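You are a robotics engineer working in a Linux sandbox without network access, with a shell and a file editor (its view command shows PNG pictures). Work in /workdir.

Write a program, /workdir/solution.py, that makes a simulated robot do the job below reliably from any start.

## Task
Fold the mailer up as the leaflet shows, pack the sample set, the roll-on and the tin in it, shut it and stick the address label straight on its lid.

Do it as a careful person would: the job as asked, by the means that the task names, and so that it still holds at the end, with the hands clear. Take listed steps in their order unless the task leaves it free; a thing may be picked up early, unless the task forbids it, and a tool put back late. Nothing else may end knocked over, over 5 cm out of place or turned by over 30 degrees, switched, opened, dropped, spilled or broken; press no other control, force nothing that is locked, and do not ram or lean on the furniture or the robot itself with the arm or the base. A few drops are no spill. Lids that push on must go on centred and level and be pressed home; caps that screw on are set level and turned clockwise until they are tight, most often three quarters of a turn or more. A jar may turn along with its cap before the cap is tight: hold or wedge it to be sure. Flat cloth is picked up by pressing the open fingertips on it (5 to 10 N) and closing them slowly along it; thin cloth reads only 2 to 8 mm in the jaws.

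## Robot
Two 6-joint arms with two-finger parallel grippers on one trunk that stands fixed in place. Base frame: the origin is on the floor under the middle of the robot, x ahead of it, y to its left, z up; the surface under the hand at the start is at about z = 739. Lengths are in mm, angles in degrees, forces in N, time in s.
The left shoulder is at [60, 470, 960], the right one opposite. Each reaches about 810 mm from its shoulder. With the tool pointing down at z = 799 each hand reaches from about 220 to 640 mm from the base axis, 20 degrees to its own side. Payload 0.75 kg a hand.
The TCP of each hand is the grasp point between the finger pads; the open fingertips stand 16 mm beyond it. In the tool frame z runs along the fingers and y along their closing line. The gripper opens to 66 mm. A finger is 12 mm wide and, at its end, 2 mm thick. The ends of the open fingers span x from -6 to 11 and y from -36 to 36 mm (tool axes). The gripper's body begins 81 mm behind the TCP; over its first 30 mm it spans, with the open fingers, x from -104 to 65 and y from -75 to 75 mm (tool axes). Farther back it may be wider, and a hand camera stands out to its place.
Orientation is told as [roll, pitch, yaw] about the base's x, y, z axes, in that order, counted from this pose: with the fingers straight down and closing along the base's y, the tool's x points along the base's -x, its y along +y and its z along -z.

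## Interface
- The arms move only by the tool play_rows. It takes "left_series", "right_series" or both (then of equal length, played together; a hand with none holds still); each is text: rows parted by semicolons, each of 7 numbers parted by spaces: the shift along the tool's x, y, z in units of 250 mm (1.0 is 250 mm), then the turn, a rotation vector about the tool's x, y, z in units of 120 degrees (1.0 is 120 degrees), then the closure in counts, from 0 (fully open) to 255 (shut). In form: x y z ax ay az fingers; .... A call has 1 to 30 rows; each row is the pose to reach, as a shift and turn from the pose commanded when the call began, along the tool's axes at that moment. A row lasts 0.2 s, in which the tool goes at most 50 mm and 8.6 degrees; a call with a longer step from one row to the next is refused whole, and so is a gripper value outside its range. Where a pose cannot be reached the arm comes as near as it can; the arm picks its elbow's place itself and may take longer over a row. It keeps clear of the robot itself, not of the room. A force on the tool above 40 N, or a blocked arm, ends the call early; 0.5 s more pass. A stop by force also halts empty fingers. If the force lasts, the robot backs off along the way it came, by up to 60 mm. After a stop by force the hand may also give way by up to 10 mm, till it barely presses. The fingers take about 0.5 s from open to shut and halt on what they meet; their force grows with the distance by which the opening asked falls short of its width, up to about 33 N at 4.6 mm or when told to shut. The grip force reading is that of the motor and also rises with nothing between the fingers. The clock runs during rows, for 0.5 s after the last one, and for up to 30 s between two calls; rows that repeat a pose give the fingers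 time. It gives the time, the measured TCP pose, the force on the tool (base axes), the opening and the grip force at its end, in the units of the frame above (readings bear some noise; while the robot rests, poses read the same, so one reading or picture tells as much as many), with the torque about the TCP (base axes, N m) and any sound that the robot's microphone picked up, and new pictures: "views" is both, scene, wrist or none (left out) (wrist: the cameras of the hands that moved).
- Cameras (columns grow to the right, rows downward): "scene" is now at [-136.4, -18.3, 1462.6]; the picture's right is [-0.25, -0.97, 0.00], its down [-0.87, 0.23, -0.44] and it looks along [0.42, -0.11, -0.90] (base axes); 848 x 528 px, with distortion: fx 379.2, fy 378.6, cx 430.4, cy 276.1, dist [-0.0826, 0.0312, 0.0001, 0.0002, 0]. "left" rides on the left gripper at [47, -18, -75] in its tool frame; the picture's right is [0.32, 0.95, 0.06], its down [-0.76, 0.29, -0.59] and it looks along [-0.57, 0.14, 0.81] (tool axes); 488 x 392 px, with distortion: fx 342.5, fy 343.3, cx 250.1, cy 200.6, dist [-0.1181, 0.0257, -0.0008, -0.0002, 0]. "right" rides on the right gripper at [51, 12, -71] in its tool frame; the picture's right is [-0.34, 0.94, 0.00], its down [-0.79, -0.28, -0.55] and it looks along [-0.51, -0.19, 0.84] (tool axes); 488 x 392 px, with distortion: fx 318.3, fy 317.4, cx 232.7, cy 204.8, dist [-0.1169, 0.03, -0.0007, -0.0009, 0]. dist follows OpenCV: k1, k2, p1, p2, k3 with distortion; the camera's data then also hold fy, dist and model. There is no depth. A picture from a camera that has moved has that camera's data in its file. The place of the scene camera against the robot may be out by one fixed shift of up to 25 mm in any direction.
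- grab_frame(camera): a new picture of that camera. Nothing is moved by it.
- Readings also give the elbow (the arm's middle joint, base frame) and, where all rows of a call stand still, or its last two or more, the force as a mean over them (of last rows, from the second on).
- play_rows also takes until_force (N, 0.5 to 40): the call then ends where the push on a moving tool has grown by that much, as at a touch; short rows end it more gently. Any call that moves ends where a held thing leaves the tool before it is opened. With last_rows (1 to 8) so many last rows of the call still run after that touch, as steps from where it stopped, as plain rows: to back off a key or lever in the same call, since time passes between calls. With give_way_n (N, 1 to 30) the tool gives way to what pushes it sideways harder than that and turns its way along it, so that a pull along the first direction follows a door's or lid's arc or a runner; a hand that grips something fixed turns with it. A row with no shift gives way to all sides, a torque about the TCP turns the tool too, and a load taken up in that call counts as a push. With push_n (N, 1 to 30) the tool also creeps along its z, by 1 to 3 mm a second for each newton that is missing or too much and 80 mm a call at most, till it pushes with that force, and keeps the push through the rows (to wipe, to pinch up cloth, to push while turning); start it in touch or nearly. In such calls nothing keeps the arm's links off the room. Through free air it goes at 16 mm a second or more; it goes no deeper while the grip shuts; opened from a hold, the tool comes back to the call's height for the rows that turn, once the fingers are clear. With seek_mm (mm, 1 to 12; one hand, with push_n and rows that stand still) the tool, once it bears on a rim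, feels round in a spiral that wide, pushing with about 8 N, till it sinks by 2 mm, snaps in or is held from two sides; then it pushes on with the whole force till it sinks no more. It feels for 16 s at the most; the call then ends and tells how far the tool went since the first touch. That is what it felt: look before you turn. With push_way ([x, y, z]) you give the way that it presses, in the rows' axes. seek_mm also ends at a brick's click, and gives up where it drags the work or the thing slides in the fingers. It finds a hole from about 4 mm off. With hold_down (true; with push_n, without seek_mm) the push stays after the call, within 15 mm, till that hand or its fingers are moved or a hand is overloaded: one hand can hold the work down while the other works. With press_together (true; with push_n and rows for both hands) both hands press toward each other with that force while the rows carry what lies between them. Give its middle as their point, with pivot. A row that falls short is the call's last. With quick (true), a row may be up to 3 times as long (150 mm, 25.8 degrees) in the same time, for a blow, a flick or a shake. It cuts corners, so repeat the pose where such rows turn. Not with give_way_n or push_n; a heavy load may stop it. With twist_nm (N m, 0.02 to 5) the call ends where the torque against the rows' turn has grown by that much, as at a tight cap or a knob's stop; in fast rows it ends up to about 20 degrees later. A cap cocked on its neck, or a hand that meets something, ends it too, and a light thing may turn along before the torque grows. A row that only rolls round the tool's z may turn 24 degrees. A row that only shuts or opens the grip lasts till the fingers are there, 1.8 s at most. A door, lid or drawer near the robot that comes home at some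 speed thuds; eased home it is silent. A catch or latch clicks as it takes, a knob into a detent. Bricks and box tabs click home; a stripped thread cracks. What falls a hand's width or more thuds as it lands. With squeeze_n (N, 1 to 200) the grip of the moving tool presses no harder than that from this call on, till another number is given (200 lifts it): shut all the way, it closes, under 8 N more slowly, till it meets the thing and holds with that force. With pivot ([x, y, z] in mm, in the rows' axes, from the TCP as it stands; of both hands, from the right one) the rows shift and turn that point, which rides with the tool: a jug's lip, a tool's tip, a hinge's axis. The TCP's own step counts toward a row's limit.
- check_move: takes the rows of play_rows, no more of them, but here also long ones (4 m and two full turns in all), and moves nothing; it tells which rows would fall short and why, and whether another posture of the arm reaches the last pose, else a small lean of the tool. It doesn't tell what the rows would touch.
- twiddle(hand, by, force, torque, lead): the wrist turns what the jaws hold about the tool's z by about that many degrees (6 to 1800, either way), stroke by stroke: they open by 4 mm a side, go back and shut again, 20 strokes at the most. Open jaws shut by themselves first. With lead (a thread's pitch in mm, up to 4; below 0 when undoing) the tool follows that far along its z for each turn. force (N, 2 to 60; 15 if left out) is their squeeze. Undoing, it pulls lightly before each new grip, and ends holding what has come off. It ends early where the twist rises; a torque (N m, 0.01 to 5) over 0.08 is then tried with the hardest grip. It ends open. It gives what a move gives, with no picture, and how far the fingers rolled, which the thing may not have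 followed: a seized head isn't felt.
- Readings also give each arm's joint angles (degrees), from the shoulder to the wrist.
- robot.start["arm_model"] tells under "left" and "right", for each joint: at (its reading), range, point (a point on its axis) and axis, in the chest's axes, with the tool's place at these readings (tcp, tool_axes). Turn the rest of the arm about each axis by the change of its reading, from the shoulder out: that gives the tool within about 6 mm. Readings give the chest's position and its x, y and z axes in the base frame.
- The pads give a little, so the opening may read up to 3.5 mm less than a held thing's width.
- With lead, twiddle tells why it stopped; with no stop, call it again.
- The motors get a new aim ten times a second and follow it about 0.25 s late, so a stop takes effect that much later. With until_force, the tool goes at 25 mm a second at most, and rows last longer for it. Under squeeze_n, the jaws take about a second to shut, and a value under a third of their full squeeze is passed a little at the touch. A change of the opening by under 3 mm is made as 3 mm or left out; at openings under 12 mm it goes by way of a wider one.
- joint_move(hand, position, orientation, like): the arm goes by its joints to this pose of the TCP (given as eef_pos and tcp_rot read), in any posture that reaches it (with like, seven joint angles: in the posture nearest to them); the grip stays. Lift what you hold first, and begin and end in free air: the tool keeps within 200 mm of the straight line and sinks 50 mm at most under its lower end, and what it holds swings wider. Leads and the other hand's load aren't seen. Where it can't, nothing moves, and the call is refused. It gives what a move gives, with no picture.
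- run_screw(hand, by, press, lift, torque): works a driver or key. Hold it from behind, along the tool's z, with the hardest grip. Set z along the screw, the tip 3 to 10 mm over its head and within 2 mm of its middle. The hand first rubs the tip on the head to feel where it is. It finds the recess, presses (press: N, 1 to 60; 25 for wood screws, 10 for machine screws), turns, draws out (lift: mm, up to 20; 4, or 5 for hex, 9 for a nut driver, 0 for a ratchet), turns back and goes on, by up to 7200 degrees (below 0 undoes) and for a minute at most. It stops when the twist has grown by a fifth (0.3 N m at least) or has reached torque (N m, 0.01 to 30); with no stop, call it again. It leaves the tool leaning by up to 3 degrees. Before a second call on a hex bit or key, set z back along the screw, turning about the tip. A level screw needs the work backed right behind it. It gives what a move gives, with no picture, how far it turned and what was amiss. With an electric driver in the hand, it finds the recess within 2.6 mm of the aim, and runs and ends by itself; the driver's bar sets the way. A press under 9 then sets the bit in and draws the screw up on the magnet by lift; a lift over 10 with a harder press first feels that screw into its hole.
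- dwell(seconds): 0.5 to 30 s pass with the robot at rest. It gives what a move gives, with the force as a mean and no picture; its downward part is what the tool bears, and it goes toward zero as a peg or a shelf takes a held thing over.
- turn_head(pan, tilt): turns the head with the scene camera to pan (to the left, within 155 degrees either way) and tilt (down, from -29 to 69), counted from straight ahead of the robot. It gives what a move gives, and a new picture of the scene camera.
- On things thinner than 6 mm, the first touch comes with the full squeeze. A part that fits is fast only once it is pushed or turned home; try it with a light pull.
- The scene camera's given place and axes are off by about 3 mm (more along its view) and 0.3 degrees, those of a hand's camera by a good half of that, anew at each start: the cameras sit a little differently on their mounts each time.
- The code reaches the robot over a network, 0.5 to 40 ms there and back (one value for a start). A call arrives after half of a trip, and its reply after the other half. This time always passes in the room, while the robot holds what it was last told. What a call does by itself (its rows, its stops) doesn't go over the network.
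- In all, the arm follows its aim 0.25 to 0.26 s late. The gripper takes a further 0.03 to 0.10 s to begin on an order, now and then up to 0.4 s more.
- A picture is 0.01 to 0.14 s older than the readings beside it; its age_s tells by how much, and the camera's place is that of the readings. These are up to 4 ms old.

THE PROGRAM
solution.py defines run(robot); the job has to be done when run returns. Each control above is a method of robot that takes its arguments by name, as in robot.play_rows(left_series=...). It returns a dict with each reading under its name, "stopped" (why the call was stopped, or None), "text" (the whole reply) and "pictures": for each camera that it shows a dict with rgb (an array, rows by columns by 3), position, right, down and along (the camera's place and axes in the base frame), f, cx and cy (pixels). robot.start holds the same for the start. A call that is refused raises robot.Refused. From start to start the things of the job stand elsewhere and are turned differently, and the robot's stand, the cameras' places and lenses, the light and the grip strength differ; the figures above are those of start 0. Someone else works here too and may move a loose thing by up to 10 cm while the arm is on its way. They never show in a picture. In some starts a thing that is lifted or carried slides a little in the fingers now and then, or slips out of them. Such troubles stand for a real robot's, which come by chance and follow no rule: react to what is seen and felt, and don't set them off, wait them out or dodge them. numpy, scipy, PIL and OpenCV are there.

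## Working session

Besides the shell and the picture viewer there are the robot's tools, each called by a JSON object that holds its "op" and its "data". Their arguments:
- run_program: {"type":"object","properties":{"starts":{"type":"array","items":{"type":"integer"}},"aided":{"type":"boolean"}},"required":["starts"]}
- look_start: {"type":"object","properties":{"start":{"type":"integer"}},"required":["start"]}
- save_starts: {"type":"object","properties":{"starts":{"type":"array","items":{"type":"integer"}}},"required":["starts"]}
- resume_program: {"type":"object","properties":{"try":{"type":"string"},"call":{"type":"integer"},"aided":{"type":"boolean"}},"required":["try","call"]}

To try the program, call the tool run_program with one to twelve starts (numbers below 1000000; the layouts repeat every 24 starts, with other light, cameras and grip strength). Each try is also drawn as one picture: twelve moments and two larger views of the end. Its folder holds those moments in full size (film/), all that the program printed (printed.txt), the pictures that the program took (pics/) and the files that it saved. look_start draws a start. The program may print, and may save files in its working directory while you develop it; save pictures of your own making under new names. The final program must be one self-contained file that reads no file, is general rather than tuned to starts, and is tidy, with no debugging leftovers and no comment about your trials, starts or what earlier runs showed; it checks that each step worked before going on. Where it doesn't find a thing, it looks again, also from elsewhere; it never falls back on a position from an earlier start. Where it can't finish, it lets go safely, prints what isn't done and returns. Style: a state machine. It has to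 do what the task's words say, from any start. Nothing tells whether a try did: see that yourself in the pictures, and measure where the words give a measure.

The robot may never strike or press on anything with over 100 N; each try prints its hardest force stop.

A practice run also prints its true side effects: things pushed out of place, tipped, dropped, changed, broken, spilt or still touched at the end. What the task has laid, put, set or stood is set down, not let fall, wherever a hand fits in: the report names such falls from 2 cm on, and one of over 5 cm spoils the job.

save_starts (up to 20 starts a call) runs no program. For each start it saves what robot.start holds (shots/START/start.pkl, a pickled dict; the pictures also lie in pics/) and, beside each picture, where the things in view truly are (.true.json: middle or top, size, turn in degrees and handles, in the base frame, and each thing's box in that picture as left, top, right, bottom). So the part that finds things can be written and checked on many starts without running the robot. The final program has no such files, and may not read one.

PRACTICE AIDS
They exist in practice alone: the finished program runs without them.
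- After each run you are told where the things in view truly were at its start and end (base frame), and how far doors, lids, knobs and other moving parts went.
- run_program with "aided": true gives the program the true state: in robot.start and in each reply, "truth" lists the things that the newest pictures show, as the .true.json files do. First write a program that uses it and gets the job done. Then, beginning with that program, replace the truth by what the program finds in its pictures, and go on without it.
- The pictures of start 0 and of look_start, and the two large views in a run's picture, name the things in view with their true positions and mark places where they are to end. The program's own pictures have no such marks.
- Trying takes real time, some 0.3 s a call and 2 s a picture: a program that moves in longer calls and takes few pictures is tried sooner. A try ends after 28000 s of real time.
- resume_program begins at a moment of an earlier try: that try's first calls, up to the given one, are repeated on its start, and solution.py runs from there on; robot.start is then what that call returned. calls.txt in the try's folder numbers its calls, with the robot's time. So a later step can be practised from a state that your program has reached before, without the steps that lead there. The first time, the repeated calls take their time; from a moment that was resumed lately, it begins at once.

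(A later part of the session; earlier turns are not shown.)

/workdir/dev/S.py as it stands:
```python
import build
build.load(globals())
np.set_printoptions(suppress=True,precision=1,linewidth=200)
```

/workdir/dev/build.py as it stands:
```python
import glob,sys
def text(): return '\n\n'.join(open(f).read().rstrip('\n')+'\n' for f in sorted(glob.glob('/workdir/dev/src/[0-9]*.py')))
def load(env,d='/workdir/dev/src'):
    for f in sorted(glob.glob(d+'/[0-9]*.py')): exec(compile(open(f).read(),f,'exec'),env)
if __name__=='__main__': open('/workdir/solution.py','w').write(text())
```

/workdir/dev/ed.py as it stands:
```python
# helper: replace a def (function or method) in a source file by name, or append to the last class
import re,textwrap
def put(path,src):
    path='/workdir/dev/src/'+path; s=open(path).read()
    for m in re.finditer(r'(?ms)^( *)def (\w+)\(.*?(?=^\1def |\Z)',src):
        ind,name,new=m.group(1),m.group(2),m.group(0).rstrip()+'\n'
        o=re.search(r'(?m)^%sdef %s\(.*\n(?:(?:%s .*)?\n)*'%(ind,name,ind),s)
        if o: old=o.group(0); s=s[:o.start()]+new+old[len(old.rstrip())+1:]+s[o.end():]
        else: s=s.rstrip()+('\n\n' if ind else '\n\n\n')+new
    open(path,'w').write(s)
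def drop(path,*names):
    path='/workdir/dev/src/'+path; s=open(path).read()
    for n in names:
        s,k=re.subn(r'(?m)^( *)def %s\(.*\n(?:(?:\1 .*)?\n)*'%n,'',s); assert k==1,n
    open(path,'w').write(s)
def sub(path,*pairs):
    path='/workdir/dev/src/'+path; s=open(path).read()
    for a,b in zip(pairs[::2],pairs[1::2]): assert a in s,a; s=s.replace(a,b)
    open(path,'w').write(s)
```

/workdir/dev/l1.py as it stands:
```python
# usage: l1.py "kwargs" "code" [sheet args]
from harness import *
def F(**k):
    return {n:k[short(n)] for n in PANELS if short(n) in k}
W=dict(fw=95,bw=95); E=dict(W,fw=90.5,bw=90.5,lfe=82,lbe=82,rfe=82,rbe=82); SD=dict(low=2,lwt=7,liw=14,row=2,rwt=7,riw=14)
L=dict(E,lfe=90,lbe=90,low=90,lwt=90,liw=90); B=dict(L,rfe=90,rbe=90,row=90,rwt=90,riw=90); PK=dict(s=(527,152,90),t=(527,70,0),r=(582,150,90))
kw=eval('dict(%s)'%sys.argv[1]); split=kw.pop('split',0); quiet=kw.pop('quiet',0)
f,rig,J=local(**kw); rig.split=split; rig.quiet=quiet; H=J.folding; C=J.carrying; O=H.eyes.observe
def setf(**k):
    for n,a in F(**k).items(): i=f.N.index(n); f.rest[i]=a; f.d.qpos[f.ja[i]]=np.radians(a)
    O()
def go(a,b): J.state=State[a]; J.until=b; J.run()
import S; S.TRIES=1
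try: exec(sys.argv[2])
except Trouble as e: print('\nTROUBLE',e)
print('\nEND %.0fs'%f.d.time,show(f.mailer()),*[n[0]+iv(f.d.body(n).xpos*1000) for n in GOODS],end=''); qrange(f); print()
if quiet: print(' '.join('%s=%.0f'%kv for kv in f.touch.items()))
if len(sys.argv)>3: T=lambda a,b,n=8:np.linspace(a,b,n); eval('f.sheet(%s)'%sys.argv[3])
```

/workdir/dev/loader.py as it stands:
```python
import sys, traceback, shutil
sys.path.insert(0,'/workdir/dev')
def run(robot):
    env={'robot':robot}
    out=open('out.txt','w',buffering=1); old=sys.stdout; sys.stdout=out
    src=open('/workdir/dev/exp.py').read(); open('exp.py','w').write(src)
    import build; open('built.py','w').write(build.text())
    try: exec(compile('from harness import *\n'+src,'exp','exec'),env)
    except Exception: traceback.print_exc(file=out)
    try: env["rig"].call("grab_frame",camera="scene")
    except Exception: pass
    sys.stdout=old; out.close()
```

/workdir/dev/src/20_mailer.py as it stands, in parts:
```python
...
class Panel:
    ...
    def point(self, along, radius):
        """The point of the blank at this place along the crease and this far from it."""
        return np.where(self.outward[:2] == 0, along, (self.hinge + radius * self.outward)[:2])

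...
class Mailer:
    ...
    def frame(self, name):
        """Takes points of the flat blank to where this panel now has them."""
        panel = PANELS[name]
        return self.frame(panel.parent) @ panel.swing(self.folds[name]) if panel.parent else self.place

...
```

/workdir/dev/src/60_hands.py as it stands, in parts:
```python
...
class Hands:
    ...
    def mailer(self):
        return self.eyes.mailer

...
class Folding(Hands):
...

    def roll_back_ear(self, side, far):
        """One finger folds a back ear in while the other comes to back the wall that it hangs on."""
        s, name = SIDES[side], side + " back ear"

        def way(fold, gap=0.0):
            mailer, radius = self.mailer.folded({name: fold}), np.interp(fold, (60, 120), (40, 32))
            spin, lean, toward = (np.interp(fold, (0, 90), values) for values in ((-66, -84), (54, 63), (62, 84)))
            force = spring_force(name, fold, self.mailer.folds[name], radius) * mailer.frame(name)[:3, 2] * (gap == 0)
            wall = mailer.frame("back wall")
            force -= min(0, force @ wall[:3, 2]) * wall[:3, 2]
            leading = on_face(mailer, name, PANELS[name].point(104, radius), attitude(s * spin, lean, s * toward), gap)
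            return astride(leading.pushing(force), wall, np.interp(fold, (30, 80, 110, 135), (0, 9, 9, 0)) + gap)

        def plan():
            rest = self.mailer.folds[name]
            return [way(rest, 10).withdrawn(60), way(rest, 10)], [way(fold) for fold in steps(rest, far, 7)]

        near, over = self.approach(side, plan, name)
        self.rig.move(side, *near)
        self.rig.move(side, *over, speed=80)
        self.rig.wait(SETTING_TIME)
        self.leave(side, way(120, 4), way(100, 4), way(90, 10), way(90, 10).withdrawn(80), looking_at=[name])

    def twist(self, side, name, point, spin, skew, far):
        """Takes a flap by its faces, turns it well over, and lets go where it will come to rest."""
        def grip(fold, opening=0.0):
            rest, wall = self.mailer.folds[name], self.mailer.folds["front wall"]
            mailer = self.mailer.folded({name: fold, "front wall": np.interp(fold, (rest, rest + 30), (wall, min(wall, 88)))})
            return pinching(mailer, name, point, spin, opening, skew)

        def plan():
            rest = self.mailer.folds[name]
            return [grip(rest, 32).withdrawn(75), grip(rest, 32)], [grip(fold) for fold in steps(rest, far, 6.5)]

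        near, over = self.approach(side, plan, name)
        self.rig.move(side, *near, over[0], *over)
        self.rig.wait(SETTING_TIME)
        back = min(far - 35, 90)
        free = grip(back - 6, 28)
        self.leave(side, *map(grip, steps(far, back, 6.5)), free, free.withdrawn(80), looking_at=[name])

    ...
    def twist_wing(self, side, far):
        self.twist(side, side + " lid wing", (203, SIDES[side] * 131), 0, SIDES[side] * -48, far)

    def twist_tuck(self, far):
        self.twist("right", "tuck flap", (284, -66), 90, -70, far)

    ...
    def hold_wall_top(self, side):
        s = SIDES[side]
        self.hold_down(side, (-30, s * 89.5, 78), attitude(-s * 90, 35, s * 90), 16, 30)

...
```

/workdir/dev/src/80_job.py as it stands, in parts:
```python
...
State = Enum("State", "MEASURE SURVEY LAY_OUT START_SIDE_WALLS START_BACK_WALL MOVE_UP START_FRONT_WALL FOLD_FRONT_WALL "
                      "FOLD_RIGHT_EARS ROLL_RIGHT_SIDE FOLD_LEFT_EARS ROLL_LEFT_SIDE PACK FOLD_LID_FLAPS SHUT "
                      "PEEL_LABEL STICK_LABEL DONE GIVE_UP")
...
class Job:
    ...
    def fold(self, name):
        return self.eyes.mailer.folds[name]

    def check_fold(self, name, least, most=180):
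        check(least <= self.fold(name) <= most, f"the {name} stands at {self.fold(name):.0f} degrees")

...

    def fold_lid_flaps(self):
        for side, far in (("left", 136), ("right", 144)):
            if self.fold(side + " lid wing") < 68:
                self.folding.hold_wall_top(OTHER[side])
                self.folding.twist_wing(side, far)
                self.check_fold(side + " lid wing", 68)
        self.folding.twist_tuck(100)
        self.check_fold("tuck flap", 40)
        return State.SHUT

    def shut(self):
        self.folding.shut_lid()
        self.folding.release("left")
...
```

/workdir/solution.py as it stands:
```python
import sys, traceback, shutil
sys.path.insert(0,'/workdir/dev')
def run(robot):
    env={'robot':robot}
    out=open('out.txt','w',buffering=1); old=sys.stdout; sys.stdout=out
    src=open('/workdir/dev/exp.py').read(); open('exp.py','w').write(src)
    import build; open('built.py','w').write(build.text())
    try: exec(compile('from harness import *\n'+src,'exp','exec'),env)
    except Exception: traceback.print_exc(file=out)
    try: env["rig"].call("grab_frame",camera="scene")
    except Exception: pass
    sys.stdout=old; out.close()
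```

```bash
cd /workdir/dev && (python3 l1.py "k=2,place=(372,-6,0),folds=F(**B),items=dict(s=(606,197,125),r=(525,189,90),t=(535,96,0)),quiet=1" "go('PACK','FOLD_LID_FLAPS')" > o1 &  python3 l1.py "k=0,place=(372,-6,0),folds=F(**B),items=PK,quiet=1" "J.eyes.goods={};go('FOLD_LID_FLAPS','X')" > o2; wait; cat o1 o2)
```

```text
## 0 0s PACK 
## 13 26s PACK 
## 31 66s PACK 
END 102s (367 -3 y-1) fw:91 bw:91 low:90 lwt:90 liw:90 lfe:90 lbe:90 row:90 rwt:90 riw:90 rfe:90 rbe:90 s367,7,3 r371,61,3 t372,-57,3
 left [  19.  -14.   37.  -24.   22. -155.] [ 64.  58. 125.  10. 103.  40.] min|j5| 22.0
 right [40.  5. 95.  0. 80. 40.] [40.  5. 95.  0. 80. 40.] min|j5| 80.0
L.f+:roll-on=13 L.f-:roll-on=14 L.f+:floor=0 L.f+:tin=14 L.f-:tin=17 L.f+:sample set=15 L.f-:sample set=17

## 0 0s FOLD_LID_FLAPS 
## 26 84s SHUT SHUT: the lid stands at 9 degrees
#! recover
END 115s (328 -37 y-4) fw:91 bw:91 lid:9 tf:70 low:90 lwt:90 liw:90 lfe:90 lbe:90 llw:81 row:90 rwt:90 riw:90 rfe:90 rbe:90 rlw:83 s527,152,0 r582,150,0 t527,70,0
 left [  12.  -16.   43. -145.  -62. -103.] [ 71.  54. 135.  60.  98. 113.] min|j5| 7.0
 right [  -1.  -18.   24. -143.  -75. -105.] [ 68.  63. 147.  58. 108. 112.] min|j5| 8.0
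R.f-:rwt=17 R.f+:rwt=17 L.f+:llw=46 L.f-:llw=45 L.f+:lwt=12 L.f-:lwt=33 R.f+:rlw=71 R.f-:rlw=68 R.rail:tf=8 L.f-:low=33 R.f+:tf=81 R.f-:tf=80 R.f-:lid=37 R.rail:lid=32 L.d405:tf=4
```

```bash
cd /workdir/dev && python3 l1.py "k=0,place=(372,-6,0),folds=F(**B),items=PK" "J.eyes.goods={};go('FOLD_LID_FLAPS','X')"; ls -d ../runs/04[5-9]* ../runs/05*; cat ../runs/047*/exp.py; tail -42 ../runs/047*/out.txt | cut -c1-200
```

```text
## 0 0s FOLD_LID_FLAPS 
  1 3s hold_down:92 (372 -6 y0) fw:91 bw:91 low:90 lwt:90 liw:90 lfe:90 lbe:90 row:90 rwt:90 riw:90 rfe:90 rbe:90 |   q 14,-5,121,39,61,-95
  2 6s touch_down:98  | R.f-:rwt=14 R.f+:rwt=6  [R lag -1,-1,-2 F 0,-2,17 o30]
  3 7s touch_down:99  |   [R lag 0,0,0 F 0,0,17 o30]
  4 10s twist:302  |   q 13,-4,124,48,61,-103
  5 11s twist:302  |   [L lag 0,0,-1 F 0,0,0 o32]
  6 18s twist:303 (371 -5 y1) bw:89 lid:2 llw:136 | R.f+:rwt=16 R.f-:rwt=17 L.f+:llw=46 L.f-:llw=45  [L lag 0,0,0 F 0,0,-1 o3]
  7 26s twist:304  |  
  8 29s twist:307 (371 -5 y0) bw:91 lid:0 llw:81 |   [L lag 0,0,0 F 0,0,0 o28]
  9 31s twist:307  |   [L lag 0,0,0 F 0,0,0 o28]
  10 33s hold_down:92  |   q 16,-6,122,-140,-60,86
  11 36s touch_down:98 bw:90 | L.f+:llw=0 L.f+:lwt=12 L.f-:lwt=10  [L lag -1,1,-2 F 5,-1,15 o30]
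  12 37s touch_down:99 (371 -6 y0) | L.f-:lwt=20  [L lag 0,0,0 F 6,-1,26 o30]
  13 38s release:86 (380 -4 y1) | L.f+:llw=1  [R lag 0,0,0 F 0,0,0 o30]
  14 40s release:88 (381 -3 y1) | L.f+:lwt=5 L.f+:llw=0  [R lag 0,0,0 F 0,0,0 o30]
  15 41s twist:302  |   q 10,-6,124,48,62,-105
  16 43s twist:302  | L.f+:llw=0 L.f+:lwt=2  [R lag 0,0,0 F 0,0,0 o32]
  17 50s twist:303 (383 -2 y-3) bw:87 lid:1 tf:-3 rlw:140 | L.f+:llw=1 L.f+:lwt=6 R.f+:rlw=71 R.f-:rlw=68 R.rail:tf=7  [R lag 1,-3,1 F -1,-3,1 o3]
  18 58s twist:304 (386 -6 y-3) lid:0 | R.f+:rlw=40 R.f-:rlw=42 L.f-:low=29 
  19 61s twist:307 (387 -5 y-2) bw:91 tf:0 rlw:83 |   [R lag 0,0,0 F 0,0,0 o28]
  20 63s twist:307  |   [R lag 0,0,0 F 0,0,0 o28]
  21 65s twist:302  |   q 0,3,134,-103,-74,44
  22 67s twist:302  |   [R lag 0,0,0 F 0,0,0 o32]
  23 72s twist:303 (386 -5 y-2) bw:87 lid:7 tf:96 | R.f+:tf=81 R.f-:tf=80 R.f+:rlw=5  [R lag -1,1,0 F -1,0,1 o3]
  24 80s twist:304 (389 -4 y-2) lid:8 | R.f+:tf=43 R.f+:rlw=10 R.f-:tf=44 
  25 82s twist:307 (388 -4 y-1) bw:91 lid:1 tf:54 | R.f+:rlw=4  [R lag 0,0,0 F 0,0,0 o28]
  26 84s twist:307  |   [R lag 0,0,0 F 0,0,0 o28]
## 26 84s SHUT 
  27 86s shut_lid:402  |   q 11,-5,125,-134,-61,79
  28 88s shut_lid:402  |   [R lag 0,0,0 F 0,0,0 o42]
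  29 89s shut_lid:403  |   [R lag 0,0,-1 F 0,0,0 o42]
  30 94s shut_lid:404 lid:26 tf:115 llw:83 | R.f+:tf=18 R.f-:lid=37  [R lag 28,1,29 F 5,2,26 o62]
  31 97s shut_lid:405 (376 -9 y-3) lid:27 tf:78 llw:84 rlw:84 | R.f+:tf=9 R.rail:tf=6  [R lag 44,-4,36 F 8,-7,41 o66]
  32 105s shut_lid:406 (365 -9 y-3) lid:26 tf:84 rlw:83 | R.rail:lid=32 L.f-:low=15 
  33 106s shut_lid:408 (343 -14 y-9 t9) lid:11 tf:72 llw:81 rlw:84 | R.rail:tf=6 R.f-:lid=24 R.f+:rlw=6 L.d405:tf=4  [R lag 1,-1,0 F 0,0,0 o66]
  34 108s shut_lid:408 (328 -37 y-4) lid:9 tf:70 rlw:83 | L.d405:tf=0 R.f+:rlw=1 R.f-:lid=1 L.f-:low=0  [R lag 0,0,0 F 0,0,0 o66]
  35 109s release:86  |   [L lag -1,0,-1 F 0,0,0 o30]
  36 112s release:88  |   [L lag 0,0,0 F 0,0,0 o30]SHUT: the lid stands at 9 degrees
#! recover
  37 113s release:86  |   [L lag 0,0,0 F 0,0,0 o46]
  38 114s release:88  |   [L lag 0,0,0 F 0,0,0 o46]
  39 114s release:86  |   [R lag 0,0,0 F 0,0,0 o66]
  40 115s release:88  |   [R lag 0,0,0 F 0,0,0 o66]
END 115s (328 -37 y-4) fw:91 bw:91 lid:9 tf:70 low:90 lwt:90 liw:90 lfe:90 lbe:90 llw:81 row:90 rwt:90 riw:90 rfe:90 rbe:90 rlw:83 s527,152,0 r582,150,0 t527,70,0
 left [  12.  -16.   43. -145.  -62. -103.] [ 71.  54. 135.  60.  98. 113.] min|j5| 7.0
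 right [  -1.  -18.   24. -143.  -75. -105.] [ 68.  63. 147.  58. 108. 112.] min|j5| 8.0
../runs/045_start0
../runs/046_start0
../runs/047_start0
../runs/048_start0
../runs/049_start0
../runs/050_start0
../runs/052_start0
../runs/052_start7
../runs/052_start9
rig=resume(robot,'046_start0',304); H=Handwork(rig,TrueEyes(rig)); O=H.eyes.observe
a=rig.arms['right']; l=rig.arms['left']
Z=lambda a:print(' tip',iv(apply(inverse(H.mailer.place)@a.pose,(0,0,16))),end='')
w=Way(l.pose); rig.move('left',w.pushing((0,0,-6)),w.shifted((-34,39,0)).pushing((-2,2,-6)),speed=40); O()
H.hold_wall_top('right'); Z(a); H.let_up('left'); O(); H.twist_wing('left'); O(); H.hold_wall_top('left'); Z(l); H.let_up('right'); O(); H.eyes.snap('left'); H.twist_wing('right'); O(); H.twist_tuck('right'); O()
rig.split=3; rig.after=looker(rig,H,['lid','tuck flap'],('left','scene')); H.shut_lid('right'); rig.split=0; H.let_up('left'); O(); rig.wait(10); O()

306 472s <module>:5 (370 -7 0 y1.0 t0) fw:89 bw:89 low:90 lwt:84 liw:96 lfe:90 lbe:90 llw:-1 row:90 rwt:80 riw:100 rfe:90 rbe:90 rlw:1 [L lag -4,1,0 F 5,-6,2 o0]
308 473s prepare:52  q 16,-3,118,-140,-63,88
309 476s touch_down:65  [R lag 0,0,-1 F 1,0,9 o30]
310 477s touch_down:67 (370 -7 0 y2.0 t0) [R lag 0,0,0 F 2,0,20 o30] tip -30,-89,78
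311 480s leave:56  [L lag 1,0,0 F 5,-5,0 o0]
313 482s prepare:52  q 17,-2,121,47,58,-99
314 490s twist_flap:346 (368 -6 0 y3.0 t0) lid:-1 llw:136 [L lag 2,3,1 F -5,12,3 o2]
315 498s twist_flap:347 (368 -6 0 y2.0 t0)
316 503s leave:56 (367 -6 0 y3.0 t0) bw:90 llw:80 [L lag 1,-1,3 F 1,-5,0 o30]
318 505s prepare:52  q 20,-5,121,-141,-57,92
319 508s touch_down:65 (368 -6 0 y3.0 t0) [L lag -1,-1,0 F -2,0,8 o30]
320 509s touch_down:67  [L lag 0,0,0 F 4,-4,16 o30] tip -31,89,79
321 512s leave:56 bw:89 [R lag -1,-2,2 F 5,1,0 o30]
324 517s prepare:52 (368 -5 0 y3.0 t0) q 13,-2,121,48,62,-100
325 524s twist_flap:346 (367 -6 0 y2.0 t0) lid:-2 rlw:135 [R lag 2,-1,2 F -3,-9,3 o2]
326 533s twist_flap:347 
327 537s leave:56 (366 -5 0 y2.0 t0) fw:90 lid:-1 rlw:80 [R lag 0,0,0 F 2,3,-1 o30]
329 540s prepare:52  q 3,6,129,-103,-78,50
330 546s twist_flap:346 (367 -5 0 y3.0 t0) lid:1 tf:97 [R lag -3,2,0 F -5,-4,5 o2]
331 553s twist_flap:347 
332 557s leave:56 tf:56 [R lag -1,0,-1 F 4,1,-3 o30]
334 559s prepare:52  q 13,-2,121,-133,-64,79
335 561s shut_lid:330  [R lag 1,1,2 F -5,-4,-1 o44]
336 563s shut_lid:331 bw:91 lid:10 tf:76 llw:84 [R lag 3,-1,6 F 6,4,1 o44] -> 10 77
339 565s shut_lid:331 lid:20 tf:94 llw:86 rlw:81 [R lag 6,0,13 F 6,4,4 o47] -> 20 94
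342 566s shut_lid:331 lid:25 tf:116 llw:88 rwt:95 riw:86 rlw:84 [R lag 15,1,15 F 3,1,9 o48] -> 26 116
345 567s shut_lid:331 lid:49 tf:113 llw:91 rlw:88 [R lag -1,3,3 F -2,-1,5 o48] -> 49 112
348 569s shut_lid:331 (367 -5 0 y2.0 t0) lid:63 tf:106 rwt:94 rlw:89 [R lag -4,3,1 F -2,0,4 o57] -> 63 106
351 570s shut_lid:331 lid:64 [R lag -4,3,3 F -2,0,4 o60] -> 64 106
354 572s shut_lid:332 (365 -6 0 y1.0 t0) fw:89 lid:70 tf:104 llw:90 [R lag 6,-1,3 F 0,1,5 o66] -> 70 104
357 573s shut_lid:332 (365 -7 0 y1.0 t0) lid:87 tf:93 llw:89 [R lag 2,0,4 F 2,1,5 o66] -> 87 93
360 574s shut_lid:332 (364 -7 0 y1.0 t0) lid:91 tf:88 [R lag 0,-2,-1 F 2,2,5 o66] -> 91 88
363 582s shut_lid:333 
364 585s leave:56  [R lag 2,0,2 F 0,1,-3 o66]
365 588s leave:56  [L lag 0,0,0 F 6,-2,-1 o30]
367 598s <module>:7 
```

```bash
cd /workdir/dev && cat > e_.py <<'EOF'
from ed import *
sub('60_hands.py','''    def roll_back_ear(self, side, far):
        """One finger folds a back ear in while the other comes to back the wall that it hangs on."""
        s, name = SIDES[side], side + " back ear"
''','''    def roll_in(self, side, name, along, far):
        """One finger folds a back ear or a wing in while the other comes to back the upright panel that it hangs on."""
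        s = SIDES[side]
''','wall = mailer.frame("back wall")\n            force -=','wall = mailer.frame(PANELS[name].parent)\n            force -=','PANELS[name].point(104, radius)','PANELS[name].point(along, radius)',
'''    def twist(self''','''    def roll_back_ear(self, side, far):
        self.roll_in(side, side + " back ear", 104, far)

    def roll_wing(self, side, far):
        self.roll_in(side, side + " lid wing", 198, far)

    def twist(self''')
put('80_job.py','''
    def fold_lid_flaps(self):
        for side in SIDES:
            if self.fold(side + " lid wing") < 65:
                self.folding.hold_wall_top(OTHER[side])
                self.folding.twist_wing(side, 134)
                self.check_fold(side + " lid wing", 65)
            self.folding.roll_wing(side, 160)
        self.folding.twist_tuck(100)
        self.check_fold("tuck flap", 40)
        return State.SHUT
''')
EOF
python3 e_.py; python3 l1.py "k=0,place=(372,-6,0),folds=F(**B),items=PK" "J.eyes.goods={};go('FOLD_LID_FLAPS','X')" | cut -c1-190
```

```text
## 0 0s FOLD_LID_FLAPS 
  1 3s hold_down:92 (372 -6 y0) fw:91 bw:91 low:90 lwt:90 liw:90 lfe:90 lbe:90 row:90 rwt:90 riw:90 rfe:90 rbe:90 |   q 14,-5,121,39,61,-95
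  2 6s touch_down:98  | R.f-:rwt=14 R.f+:rwt=6  [R lag -1,-1,-2 F 0,-2,17 o30]
  3 7s touch_down:99  |   [R lag 0,0,0 F 0,0,17 o30]
  4 10s twist:308  |   q 13,-4,124,48,61,-103
  5 11s twist:308  |   [L lag 0,0,-1 F 0,0,0 o32]
  6 18s twist:309 (371 -5 y0) bw:89 lid:2 llw:134 | R.f+:rwt=17 R.f-:rwt=17 L.f+:llw=44 L.f-:llw=44  [L lag 0,0,0 F 0,0,1 o3]
  7 26s twist:310  | R.f-:rwt=12 
  8 29s twist:313 bw:91 lid:0 llw:79 |   [L lag 0,0,0 F 0,0,0 o28]
  9 31s twist:313  |   [L lag 0,0,0 F 0,0,0 o28]
  10 33s roll_in:285  |   q 4,4,125,-115,-76,69
  11 35s roll_in:285  |   [L lag 0,0,0 F 0,0,0 o57]
  12 36s roll_in:286  |   [L lag 0,0,-1 F 0,0,0 o57]
  13 39s roll_in:287 llw:157 | L.f-:llw=3 L.f+:lid=6  [L lag 1,0,-1 F 0,2,0 o18]
  14 47s roll_in:288 (371 -6 y0) | L.f+:lid=2 L.f-:llw=2 
  15 49s roll_in:289 llw:95 |   [L lag 0,0,0 F 0,0,0 o58]
  16 50s roll_in:289  | R.f-:rwt=8  [L lag 0,0,0 F 0,0,0 o58]
  17 51s hold_down:92  |   q 15,-5,122,-140,-60,86
  18 54s touch_down:98  | R.f-:rwt=15 L.f+:lwt=19 L.f-:lwt=10  [L lag -1,1,-2 F -4,4,9 o30]
  19 55s touch_down:99  | L.f+:lwt=10 L.f-:lwt=20  [L lag 0,0,0 F 7,-1,28 o30]
  20 56s release:86 (380 -4 y1) | R.f+:rwt=13  [R lag 0,0,0 F 0,0,0 o30]
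  21 58s release:88 (381 -3 y1) | L.f+:lwt=5  [R lag 0,0,0 F 0,0,0 o30]
  22 59s twist:308  | L.f+:lwt=2  q 10,-6,124,48,62,-105
  23 61s twist:308 (382 -3 y1) | L.f+:lwt=4  [R lag 0,0,0 F 0,0,0 o32]
  24 67s twist:309 (384 -1 y-2) bw:89 lid:2 rlw:131 | R.f+:rlw=45 R.f-:rlw=51  [R lag 1,-1,0 F 0,8,3 o3]
  25 75s twist:310 (384 -1 y-1) rlw:132 | L.f-:lwt=21 R.f-:rlw=37 
  26 78s twist:313 (385 -1 y-2) bw:91 lid:0 rlw:78 |   [R lag 0,0,0 F 0,0,0 o28]
  27 80s twist:313  |   [R lag 0,0,0 F 0,0,0 o28]
  28 83s roll_in:285  | L.f-:low=3  q 3,4,126,-115,-76,70
  29 84s roll_in:285  | L.f-:low=5  [R lag 0,0,-1 F 0,0,0 o56]
  30 85s roll_in:286  |   [R lag 0,0,-1 F 0,0,0 o56]
  31 88s roll_in:287 (391 3 y0) lid:4 rlw:154 | L.f-:low=11 L.f-:lwt=30 R.f+:rlw=4 R.f-:lid=7 L.f+:low=4  [R lag 4,-2,-1 F 1,-2,0 o18]
  32 96s roll_in:288 (392 5 y0) lid:6 rlw:155 | R.f+:rlw=2 R.f-:lid=4 
  33 98s roll_in:289 lid:0 rlw:93 | R.f-:lid=1  [R lag 0,0,0 F 0,0,0 o58]
  34 100s roll_in:289 (392 4 y0) | L.f-:low=3  [R lag 0,0,0 F 0,0,0 o58]
  35 101s twist:308  |   q 2,4,131,-103,-75,45
  36 102s twist:308  |   [R lag 0,0,-1 F 0,0,0 o32]
  37 107s twist:309 (393 5 y1) bw:88 lid:7 tf:96 | L.f-:low=29 R.f+:tf=82 R.f-:tf=80  [R lag -1,1,0 F -1,0,1 o3]
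  38 115s twist:310 (393 5 y0) | L.f-:lwt=12 R.f+:tf=35 R.f-:tf=35 
  39 118s twist:313 (392 4 y1) bw:87 lid:0 tf:54 | L.f-:low=15 L.f-:lwt=21  [R lag 0,0,0 F 0,0,0 o28]
  40 120s twist:313  | L.f-:low=9  [R lag 0,0,0 F 0,0,0 o28]
## 40 120s SHUT 
  41 122s shut_lid:408  |   q 12,-4,124,-134,-61,79
  42 124s shut_lid:408  |   [R lag 0,0,-1 F 0,0,0 o42]
  43 125s shut_lid:409 (392 3 y1) lid:1 |   [R lag 0,0,-1 F 0,0,0 o42]
  44 130s shut_lid:410 (397 6 y2) bw:88 lid:72 tf:89 | R.f+:tf=7 R.f-:lid=5  [R lag -4,2,1 F -2,-2,3 o61]
  45 133s shut_lid:411 (397 6 y3) bw:91 lid:87 tf:49 llw:97 rlw:96 | R.f+:tf=2 R.f-:lid=12 L.f+:low=4  [R lag 2,1,4 F 3,1,9 o66]
  46 141s shut_lid:412 (397 5 y3) tf:50 | L.f-:lwt=16 R.f+:tf=0 
  47 142s shut_lid:414 lid:54 tf:56 llw:95 rlw:93 | L.f-:low=13 R.f+:tf=1 L.f+:low=2 L.f+:lwt=1  [R lag 0,0,1 F 0,0,0 o66]
  48 144s shut_lid:414 lid:50 tf:55 | L.f+:lwt=2 L.f-:low=9 L.f-:lwt=13 R.f+:tf=0  [R lag 0,0,0 F 0,0,0 o66]
  49 145s release:86  | L.f+:low=1  [L lag 0,0,0 F 0,0,0 o30]
  50 148s release:88  |   [L lag 0,0,0 F 0,0,0 o30]SHUT: the lid stands at 50 degrees
#! recover
  51 148s release:86  |   [L lag 0,0,0 F 0,0,0 o46]
  52 149s release:88  |   [L lag -1,1,0 F 0,0,0 o46]
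  53 150s release:86  |   [R lag 0,0,0 F 0,0,0 o66]
  54 151s release:88  |   [R lag -1,-1,0 F 0,0,0 o66]
END 151s (397 5 y3) fw:91 bw:91 lid:50 tf:55 low:90 lwt:90 liw:90 lfe:90 lbe:90 llw:95 row:90 rwt:90 riw:90 rfe:90 rbe:90 rlw:93 s527,152,0 r582,150,0 t527,70,0
 left [   3.  -16.   47. -144.  -76. -103.] [ 71.  52. 135.  60.  96. 112.] min|j5| 6.0
 right [   1.  -18.   50. -143.  -76. -105.] [ 69.  50. 146.  60.  93. 112.] min|j5| 6.0
```

```bash
cd /workdir/dev && python3 l1.py "k=0,place=(372,-6,0),folds=F(**B),items=PK" "
a=rig.arms['left']; print(a.joints.range.T)
for sp,le,to in ((-90,35,90),(-90,45,90),(-90,45,105),(90,35,90),(0,55,90),(180,55,90)):
    w=H.tip((-30,89.5,78),attitude(sp,le,to),30); print(sp,le,to,[(iv(q),round(r)) for q,r in a.postures([w])])
"; grep -n "def shut_lid" -A32 old_hands7.py
```

```text
[[-175. -104.    2. -175. -105. -175.]
 [ 175.   70.  178.  175.  126.  175.]]
-90 35 90 [('43,24,112,55,31,-93', 20), ('43,24,112,55,31,-93', 20), ('43,24,112,55,31,-93', 20), ('43,24,112,-125,-31,87', 20), ('43,24,112,-125,-31,87', 19), ('43,24,112,55,31,-93', 20)]
-90 45 90 [('40,25,117,82,33,-121', 20), ('40,25,117,82,33,-121', 19), ('40,25,117,82,33,-121', 20), ('40,25,117,-98,-33,59', 19), ('40,25,117,-98,-33,59', 20), ('40,25,117,-98,-33,59', 20)]
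-90 45 105 [('45,22,123,105,22,-143', 20), ('45,22,123,-75,-22,37', 20), ('45,22,123,105,22,-143', 20), ('45,22,123,-75,-22,37', 20), ('45,22,123,-75,-22,37', 20), ('45,22,123,-75,-22,37', 20)]
90 35 90 [('43,24,112,56,31,87', 20), ('43,24,112,56,31,87', 19), ('43,24,112,-124,-31,-93', 20)]
0 55 90 [('37,28,120,100,42,-51', 20), ('37,28,120,100,42,-51', 20), ('37,28,120,100,42,-51', 20), ('37,28,120,-80,-42,129', 20), ('37,28,120,-80,-42,129', 20)]
180 55 90 [('37,28,120,100,42,129', 20), ('37,28,120,-80,-42,-51', 20), ('37,28,120,-80,-42,-51', 20), ('37,28,120,-80,-42,-51', 20)]

END 1s (372 -6 y0) fw:91 bw:91 low:90 lwt:90 liw:90 lfe:90 lbe:90 row:90 rwt:90 riw:90 rfe:90 rbe:90 s527,152,0 r582,150,0 t527,70,0
 left [40.  5. 95.  0. 80. 40.] [40.  5. 95.  0. 80. 40.] min|j5| 80.0
 right [40.  5. 95.  0. 80. 40.] [40.  5. 95.  0. 80. 40.] min|j5| 80.0
311:    def shut_lid(self, side):
312-        s, folds = SIDES[side], self.mailer.folds
313-
314-        def fork(lid, tuck, gap=0.0):
315-            mailer = self.mailer.folded({"lid": lid, "tuck flap": tuck})
316-            axes = turn("y", np.interp(lid, (0, 55), (0, -20))) @ attitude(-s * 90, 40, s * 90)
317-            leading = on_face(mailer, "tuck flap", (284, s * 35), axes, gap)
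318-            return astride(leading, mailer.frame("lid"), np.interp(tuck, (70, 100), (8, 1)) + gap)
319-
320-        level = 180 - folds["back wall"]
321-        start = vec(folds["lid"], folds["tuck flap"])
322-        keys = [start, vec(20, 85), vec(40, 106), vec(level - 38, 112), vec(level - 24, 108)]
323-        ways = [fork(*(a + (b - a) * t)) for a, b in zip(keys, keys[1:]) for t in (0.25, 0.5, 0.75, 1)]
324-        press = [on_face(self.mailer.folded({"lid": lid}), "lid", (208, s * 35), ways[-1].carried(inverse(self.mailer.place)).pose[:3, :3])
325-                 for lid in steps(level - 22, level + 1, 5)]
326-        rear = int(np.sign(ways[-1].pose[:3, 1] @ self.mailer.place[:3, 0]))
327-        press = [Way(way.pose @ pose((0, -rear * FULL_OPENING / 2, 0)), FULL_OPENING) for way in press]
328-        above = fork(*start, 10)
329-        self.prepare(side, above.withdrawn(60), *ways, *press)
330-        self.rig.move(side, above.withdrawn(60).shifted((0, s * 80, 0)), above.withdrawn(50), above)
331-        self.rig.move(side, *ways, speed=60)
332-        self.rig.move(side, *press, press[-1].pushing((0, 0, -4)), speed=60)
333-        self.rig.wait(8)
334-        self.leave(side, press[-1].raised(60))
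335-
336-    def twist_flap(self, side, name, point, spin, skew, far, seconds):
337-        """Takes a flap by its faces, turns it well over, and lets go where it will come to rest."""
338-        rest, back = self.mailer.folds[name], min(far - 35, 90)
339-
340-        def grip(fold, opening=0.0):
341-            return pinching(self.mailer.folded({name: fold}), name, point, spin, opening, skew)
342-
343-        near = grip(rest, 36)
```

```bash
cd /workdir/dev && echo 'rig,J=start(robot); J.run()' > exp.py && cp loader.py ../solution.py && cat S.py
```

```text
import build
build.load(globals())
np.set_printoptions(suppress=True,precision=1,linewidth=200)
```

{"op": "run_program", "data": {"starts": [0,2,7,9], "aided": true}}

```text
start 0: the program ran to its end; ended at 150 s after 127 calls; force stops 0; side effects: none; picture: runs/053_start0/film.png
truly, at the start (base frame, mm): mailer middle [309.0, -64.0, 741.0], turned -104.0 degrees; sample set middle [464.0, 198.0, 747.0], turned 57.0 degrees; mailer inside top [313.0, -65.0, 742.0], turned -104.0 degrees; roll-on middle [317.0, 266.0, 748.0], turned -45.0 degrees; tin middle [563.0, 298.0, 747.0], turned 45.0 degrees; address label middle [395.0, -345.0, 815.0], turned -109.0 degrees; mailer left inner wall middle [359.0, 141.0, 741.0], turned to 0.0 degrees (shut 90.0, open 0.0); mailer left wall top middle [350.0, 104.0, 741.0], turned to 0.0 degrees (shut 90.0, open 0.0); mailer back wall middle [401.0, -86.0, 741.0], turned to -0.0 degrees (shut 90.0, open 0.0); mailer right back ear middle [370.0, -204.0, 741.0], turned to 0.0 degrees (shut 90.0, open 0.0); mailer right outer wall middle [277.0, -194.0, 741.0], turned to -0.0 degrees (shut 90.0, open 0.0); mailer left outer wall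 middle [341.0, 66.0, 741.0], turned to -0.0 degrees (shut 90.0, open 0.0); mailer right wall top middle [268.0, -232.0, 741.0], turned to 0.0 degrees (shut 90.0, open 0.0); mailer front wall middle [217.0, -41.0, 741.0], turned to 0.0 degrees (shut 90.0, open 0.0); mailer lid middle [491.0, -108.0, 741.0], turned to -0.0 degrees (shut 90.0, open 0.0); mailer left back ear middle [428.0, 32.0, 741.0], turned to 0.0 degrees (shut 90.0, open 0.0)
truly, at the end (base frame, mm): mailer middle [309.0, -64.0, 741.0], turned -104.0 degrees; sample set middle [464.0, 198.0, 747.0], turned 57.0 degrees; mailer inside top [313.0, -65.0, 742.0], turned -104.0 degrees; roll-on middle [317.0, 266.0, 748.0], turned -45.0 degrees; tin middle [563.0, 298.0, 747.0], turned 45.0 degrees; address label middle [395.0, -345.0, 814.0], turned -109.0 degrees; label feeder middle [436.0, -359.0, 777.0], turned -109.0 degrees; mailer left inner wall middle [359.0, 141.0, 741.0], turned to 0.0 degrees (shut 90.0, open 0.0); mailer left wall top middle [350.0, 104.0, 741.0], turned to 0.0 degrees (shut 90.0, open 0.0); mailer right inner wall middle [258.0, -269.0, 741.0], turned to 0.0 degrees (shut 90.0, open 0.0); mailer right back ear middle [370.0, -204.0, 741.0], turned to 0.0 degrees (shut 90.0, open 0.0); mailer right wall top middle [268.0, -232.0, 741.0], turned to 0.0 degrees (shut 90.0, open 0.0); mailer left outer wall middle [341.0, 66.0, 741.0], turned to -0.0 degrees (shut 90.0, open 0.0); mailer right lid wing middle [464.0, -219.0, 741.0], turned to 0.0 degrees (shut 90.0, open 0.0); mailer right outer wall middle [277.0, -194.0, 741.0], turned to -0.0 degrees (shut 90.0, open 0.0); mailer left front ear middle [247.0, 76.0, 741.0], turned to -0.0 degrees (shut 90.0, open 0.0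)
truly, parts that move: mailer left inner wall turns from 90 (shut) to 0 (open) degrees: 0 at the start, 0 to 0 on the way, 0 at the end; mailer left wall top turns from 90 (shut) to 0 (open) degrees: 0 at the start, 0 to 0 on the way, 0 at the end; mailer back wall turns from 90 (shut) to 0 (open) degrees: -0 at the start, -0 to -0 on the way, -0 at the end; mailer right back ear turns from 90 (shut) to 0 (open) degrees: 0 at the start, 0 to 0 on the way, 0 at the end; mailer right outer wall turns from 90 (shut) to 0 (open) degrees: -0 at the start, -0 to -0 on the way, -0 at the end; mailer left outer wall turns from 90 (shut) to 0 (open) degrees: -0 at the start, -0 to -0 on the way, -0 at the end; mailer right wall top turns from 90 (shut) to 0 (open) degrees: 0 at the start, 0 to 0 on the way, 0 at the end; mailer front wall turns from 90 (shut) to 0 (open) degrees: 0 at the start, 0 to 0 on the way, 0 at the end

start 2: the program ran to its end; ended at 199 s after 142 calls; force stops 0; side effects: none; picture: runs/053_start2/film.png
truly, at the start (base frame, mm): mailer middle [315.0, -145.0, 733.0], turned -105.0 degrees; sample set middle [534.0, 1.0, 740.0], turned -124.0 degrees; mailer inside top [319.0, -146.0, 735.0], turned -105.0 degrees; roll-on middle [581.0, 124.0, 740.0], turned -154.0 degrees; tin middle [327.0, 152.0, 739.0], turned 53.0 degrees; address label middle [487.0, -443.0, 807.0], turned -127.0 degrees; mailer left inner wall middle [369.0, 59.0, 733.0], turned to 0.0 degrees (shut 90.0, open 0.0); mailer right back ear middle [374.0, -286.0, 733.0], turned to 0.0 degrees (shut 90.0, open 0.0); mailer left wall top middle [360.0, 22.0, 733.0], turned to -0.0 degrees (shut 90.0, open 0.0); mailer right lid wing middle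 [467.0, -303.0, 733.0], turned to 0.0 degrees (shut 90.0, open 0.0); mailer back wall middle [406.0, -169.0, 733.0], turned to -0.0 degrees (shut 90.0, open 0.0); mailer left outer wall middle [349.0, -15.0, 733.0], turned to 0.0 degrees (shut 90.0, open 0.0); mailer lid middle [496.0, -193.0, 733.0], turned to 0.0 degrees (shut 90.0, open 0.0); mailer left front ear middle [256.0, -4.0, 733.0], turned to 0.0 degrees (shut 90.0, open 0.0); mailer right outer wall middle [280.0, -274.0, 733.0], turned to 0.0 degrees (shut 90.0, open 0.0); mailer right wall top middle [270.0, -312.0, 733.0], turned to -0.0 degrees (shut 90.0, open 0.0)
truly, at the end (base frame, mm): mailer middle [315.0, -145.0, 733.0], turned -105.0 degrees; sample set middle [475.0, 59.0, 740.0], turned -124.0 degrees; mailer inside top [319.0, -146.0, 735.0], turned -105.0 degrees; roll-on middle [528.0, 183.0, 740.0], turned -90.0 degrees; tin middle [327.0, 152.0, 739.0], turned 53.0 degrees; address label middle [487.0, -443.0, 807.0], turned -127.0 degrees; mailer right back ear middle [373.0, -286.0, 733.0], turned to 0.0 degrees (shut 90.0, open 0.0); mailer right wall top middle [270.0, -312.0, 733.0], turned to -0.0 degrees (shut 90.0, open 0.0); mailer right inner wall middle [260.0, -349.0, 733.0], turned to -0.0 degrees (shut 90.0, open 0.0); mailer right outer wall middle [280.0, -274.0, 733.0], turned to 0.0 degrees (shut 90.0, open 0.0); mailer right lid wing middle [467.0, -303.0, 733.0], turned to 0.0 degrees (shut 90.0, open 0.0); mailer left inner wall middle [369.0, 59.0, 733.0], turned to -0.0 degrees (shut 90.0, open 0.0); mailer back wall middle [406.0, -169.0, 733.0], turned to -0.0 degrees (shut 90.0, open 0.0); label feeder middle [522.0, -469.0, 769.0], turned -127.0 degrees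; mailer right front ear middle [194.0, -238.0, 733.0], turned to 0.0 degrees (shut 90.0, open 0.0); mailer left wall top middle [360.0, 22.0, 733.0], turned to -0.0 degrees (shut 90.0, open 0.0)
truly, parts that move: mailer left inner wall turns from 90 (shut) to 0 (open) degrees: 0 at the start, 0 to 0 on the way, -0 at the end; mailer right back ear turns from 90 (shut) to 0 (open) degrees: 0 at the start, 0 to 0 on the way, 0 at the end; mailer left wall top turns from 90 (shut) to 0 (open) degrees: -0 at the start, -0 to -0 on the way, -0 at the end; mailer right lid wing turns from 90 (shut) to 0 (open) degrees: 0 at the start, 0 to 0 on the way, 0 at the end; mailer back wall turns from 90 (shut) to 0 (open) degrees: -0 at the start, -0 to -0 on the way, -0 at the end; mailer left outer wall turns from 90 (shut) to 0 (open) degrees: 0 at the start, 0 to 0 on the way, 0 at the end; mailer lid turns from 90 (shut) to 0 (open) degrees: 0 at the start, 0 to 0 on the way, 0 at the end; mailer left front ear turns from 90 (shut) to 0 (open) degrees: 0 at the start, 0 to 0 on the way, 0 at the end

start 7: the program ran to its end; ended at 147 s after 136 calls; force stops 0; side effects: none; picture: runs/053_start7/film.png
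truly, at the start (base frame, mm): mailer middle [302.0, -187.0, 735.0], turned -69.0 degrees; sample set middle [472.0, 148.0, 741.0], turned 94.0 degrees; mailer inside top [306.0, -185.0, 736.0], turned -69.0 degrees; roll-on middle [600.0, 120.0, 741.0], turned 126.0 degrees; tin middle [365.0, 51.0, 741.0], turned -89.0 degrees; address label middle [470.0, -496.0, 808.0], turned -65.0 degrees; mailer right outer wall middle [349.0, -312.0, 735.0], turned to -0.0 degrees (shut 90.0, open 0.0); mailer left inner wall middle [228.0, 11.0, 735.0], turned to 0.0 degrees (shut 90.0, open 0.0); mailer right back ear middle [432.0, -267.0, 735.0], turned to 0.0 degrees (shut 90.0, open 0.0); mailer left wall top middle [241.0, -25.0, 735.0], turned to 0.0 degrees (shut 90.0, open 0.0); mailer back wall middle [391.0, -153.0, 735.0], turned to -0.0 degrees (shut 90.0, open 0.0); mailer right wall top middle [363.0, -348.0, 735.0], turned to 0.0 degrees (shut 90.0, open 0.0); mailer left back ear middle [346.0, -40.0, 735.0], turned to 0.0 degrees (shut 90.0, open 0.0); mailer right front ear middle [258.0, -333.0, 735.0], turned to -0.0 degrees (shut 90.0, open 0.0); mailer left outer wall middle [255.0, -61.0, 735.0], turned to -0.0 degrees (shut 90.0, open 0.0); mailer front wall middle [214.0, -220.0, 735.0], turned to 0.0 degrees (shut 90.0, open 0.0)
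truly, at the end (base frame, mm): mailer middle [302.0, -187.0, 735.0], turned -69.0 degrees; sample set middle [472.0, 148.0, 741.0], turned 94.0 degrees; mailer inside top [306.0, -185.0, 736.0], turned -69.0 degrees; roll-on middle [600.0, 120.0, 741.0], turned 126.0 degrees; tin middle [365.0, 51.0, 741.0], turned -89.0 degrees; address label middle [470.0, -496.0, 808.0], turned -65.0 degrees; mailer right wall top middle [363.0, -348.0, 735.0], turned to 0.0 degrees (shut 90.0, open 0.0); mailer right outer wall middle [349.0, -312.0, 735.0], turned to -0.0 degrees (shut 90.0, open 0.0); mailer right inner wall middle [377.0, -384.0, 735.0], turned to 0.0 degrees (shut 90.0, open 0.0); mailer right front ear middle [258.0, -333.0, 735.0], turned to -0.0 degrees (shut 90.0, open 0.0); mailer right back ear middle [432.0, -267.0, 735.0], turned to 0.0 degrees (shut 90.0, open 0.0); label feeder middle [509.0, -478.0, 771.0], turned -65.0 degrees; mailer front wall middle [214.0, -220.0, 735.0], turned to 0.0 degrees (shut 90.0, open 0.0); mailer back wall middle [391.0, -153.0, 735.0], turned to -0.0 degrees (shut 90.0, open 0.0); mailer right lid wing middle [518.0, -227.0, 735.0], turned to 0.0 degrees (shut 90.0, open 0.0); mailer left inner wall middle [228.0, 11.0, 735.0], turned to 0.0 degrees (shut 90.0, open 0.0)
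truly, parts that move: mailer right outer wall turns from 90 (shut) to 0 (open) degrees: -0 at the start, -0 to -0 on the way, -0 at the end; mailer left inner wall turns from 90 (shut) to 0 (open) degrees: 0 at the start, 0 to 0 on the way, 0 at the end; mailer right back ear turns from 90 (shut) to 0 (open) degrees: 0 at the start, 0 to 0 on the way, 0 at the end; mailer left wall top turns from 90 (shut) to 0 (open) degrees: 0 at the start, 0 to 0 on the way, 0 at the end; mailer back wall turns from 90 (shut) to 0 (open) degrees: -0 at the start, -0 to -0 on the way, -0 at the end; mailer right wall top turns from 90 (shut) to 0 (open) degrees: 0 at the start, 0 to 0 on the way, 0 at the end; mailer left back ear turns from 90 (shut) to 0 (open) degrees: 0 at the start, 0 to 0 on the way, 0 at the end; mailer right front ear turns from 90 (shut) to 0 (open) degrees: -0 at the start, -0 to -0 on the way, -0 at the end

start 9: the program ran to its end; ended at 86 s after 69 calls; force stops 0; side effects: none; picture: runs/053_start9/film.png
truly, at the start (base frame, mm): mailer middle [262.0, -52.0, 732.0], turned -126.0 degrees; sample set middle [572.0, 109.0, 739.0], turned 55.0 degrees; mailer inside top [265.0, -54.0, 734.0], turned -126.0 degrees; roll-on middle [447.0, 184.0, 739.0], turned -39.0 degrees; tin middle [259.0, 183.0, 739.0], turned 109.0 degrees; address label middle [542.0, -378.0, 806.0], turned -79.0 degrees; mailer back wall middle [339.0, -108.0, 732.0], turned to -0.0 degrees (shut 90.0, open 0.0); mailer left inner wall middle [387.0, 119.0, 732.0], turned to 0.0 degrees (shut 90.0, open 0.0); mailer lid middle [413.0, -163.0, 732.0], turned to -0.0 degrees (shut 90.0, open 0.0); mailer right back ear middle [266.0, -205.0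, 732.0], turned to 0.0 degrees (shut 90.0, open 0.0); mailer left wall top middle [364.0, 88.0, 732.0], turned to 0.0 degrees (shut 90.0, open 0.0); mailer left back ear middle [409.0, -9.0, 732.0], turned to 0.0 degrees (shut 90.0, open 0.0); mailer right lid wing middle [346.0, -254.0, 732.0], turned to 0.0 degrees (shut 90.0, open 0.0); mailer left outer wall middle [341.0, 56.0, 732.0], turned to -0.0 degrees (shut 90.0, open 0.0); mailer right outer wall middle [183.0, -160.0, 732.0], turned to -0.0 degrees (shut 90.0, open 0.0); mailer left front ear middle [259.0, 101.0, 732.0], turned to -0.0 degrees (shut 90.0, open 0.0)
truly, at the end (base frame, mm): mailer middle [262.0, -52.0, 732.0], turned -126.0 degrees; sample set middle [572.0, 109.0, 739.0], turned 55.0 degrees; mailer inside top [265.0, -54.0, 734.0], turned -126.0 degrees; roll-on middle [447.0, 184.0, 739.0], turned -39.0 degrees; tin middle [259.0, 183.0, 739.0], turned 109.0 degrees; address label middle [542.0, -378.0, 806.0], turned -79.0 degrees; mailer right lid wing middle [346.0, -254.0, 732.0], turned to 0.0 degrees (shut 90.0, open 0.0); mailer left inner wall middle [387.0, 119.0, 732.0], turned to 0.0 degrees (shut 90.0, open 0.0); mailer left wall top middle [364.0, 88.0, 732.0], turned to 0.0 degrees (shut 90.0, open 0.0); mailer right back ear middle [266.0, -205.0, 732.0], turned to 0.0 degrees (shut 90.0, open 0.0); mailer left front ear middle [259.0, 101.0, 732.0], turned to -0.0 degrees (shut 90.0, open 0.0); mailer left outer wall middle [341.0, 56.0, 732.0], turned to -0.0 degrees (shut 90.0, open 0.0); mailer tuck flap middle [486.0, -215.0, 732.0], turned to -0.0 degrees (shut 90.0, open 0.0); mailer lid middle [413.0, -163.0, 732.0], turned to -0.0 degrees (shut 90.0, open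 0.0); label feeder middle [585.0, -370.0, 768.0], turned -79.0 degrees; mailer back wall middle [339.0, -108.0, 732.0], turned to -0.0 degrees (shut 90.0, open 0.0)
truly, parts that move: mailer back wall turns from 90 (shut) to 0 (open) degrees: -0 at the start, -0 to -0 on the way, -0 at the end; mailer left inner wall turns from 90 (shut) to 0 (open) degrees: 0 at the start, 0 to 0 on the way, 0 at the end; mailer lid turns from 90 (shut) to 0 (open) degrees: -0 at the start, -0 to -0 on the way, -0 at the end; mailer right back ear turns from 90 (shut) to 0 (open) degrees: 0 at the start, 0 to 0 on the way, 0 at the end; mailer left wall top turns from 90 (shut) to 0 (open) degrees: 0 at the start, 0 to 0 on the way, 0 at the end; mailer left back ear turns from 90 (shut) to 0 (open) degrees: 0 at the start, 0 to 0 on the way, 0 at the end; mailer right lid wing turns from 90 (shut) to 0 (open) degrees: 0 at the start, 0 to 0 on the way, 0 at the end; mailer left outer wall turns from 90 (shut) to 0 (open) degrees: -0 at the start, -0 to -0 on the way, -0 at the end
```

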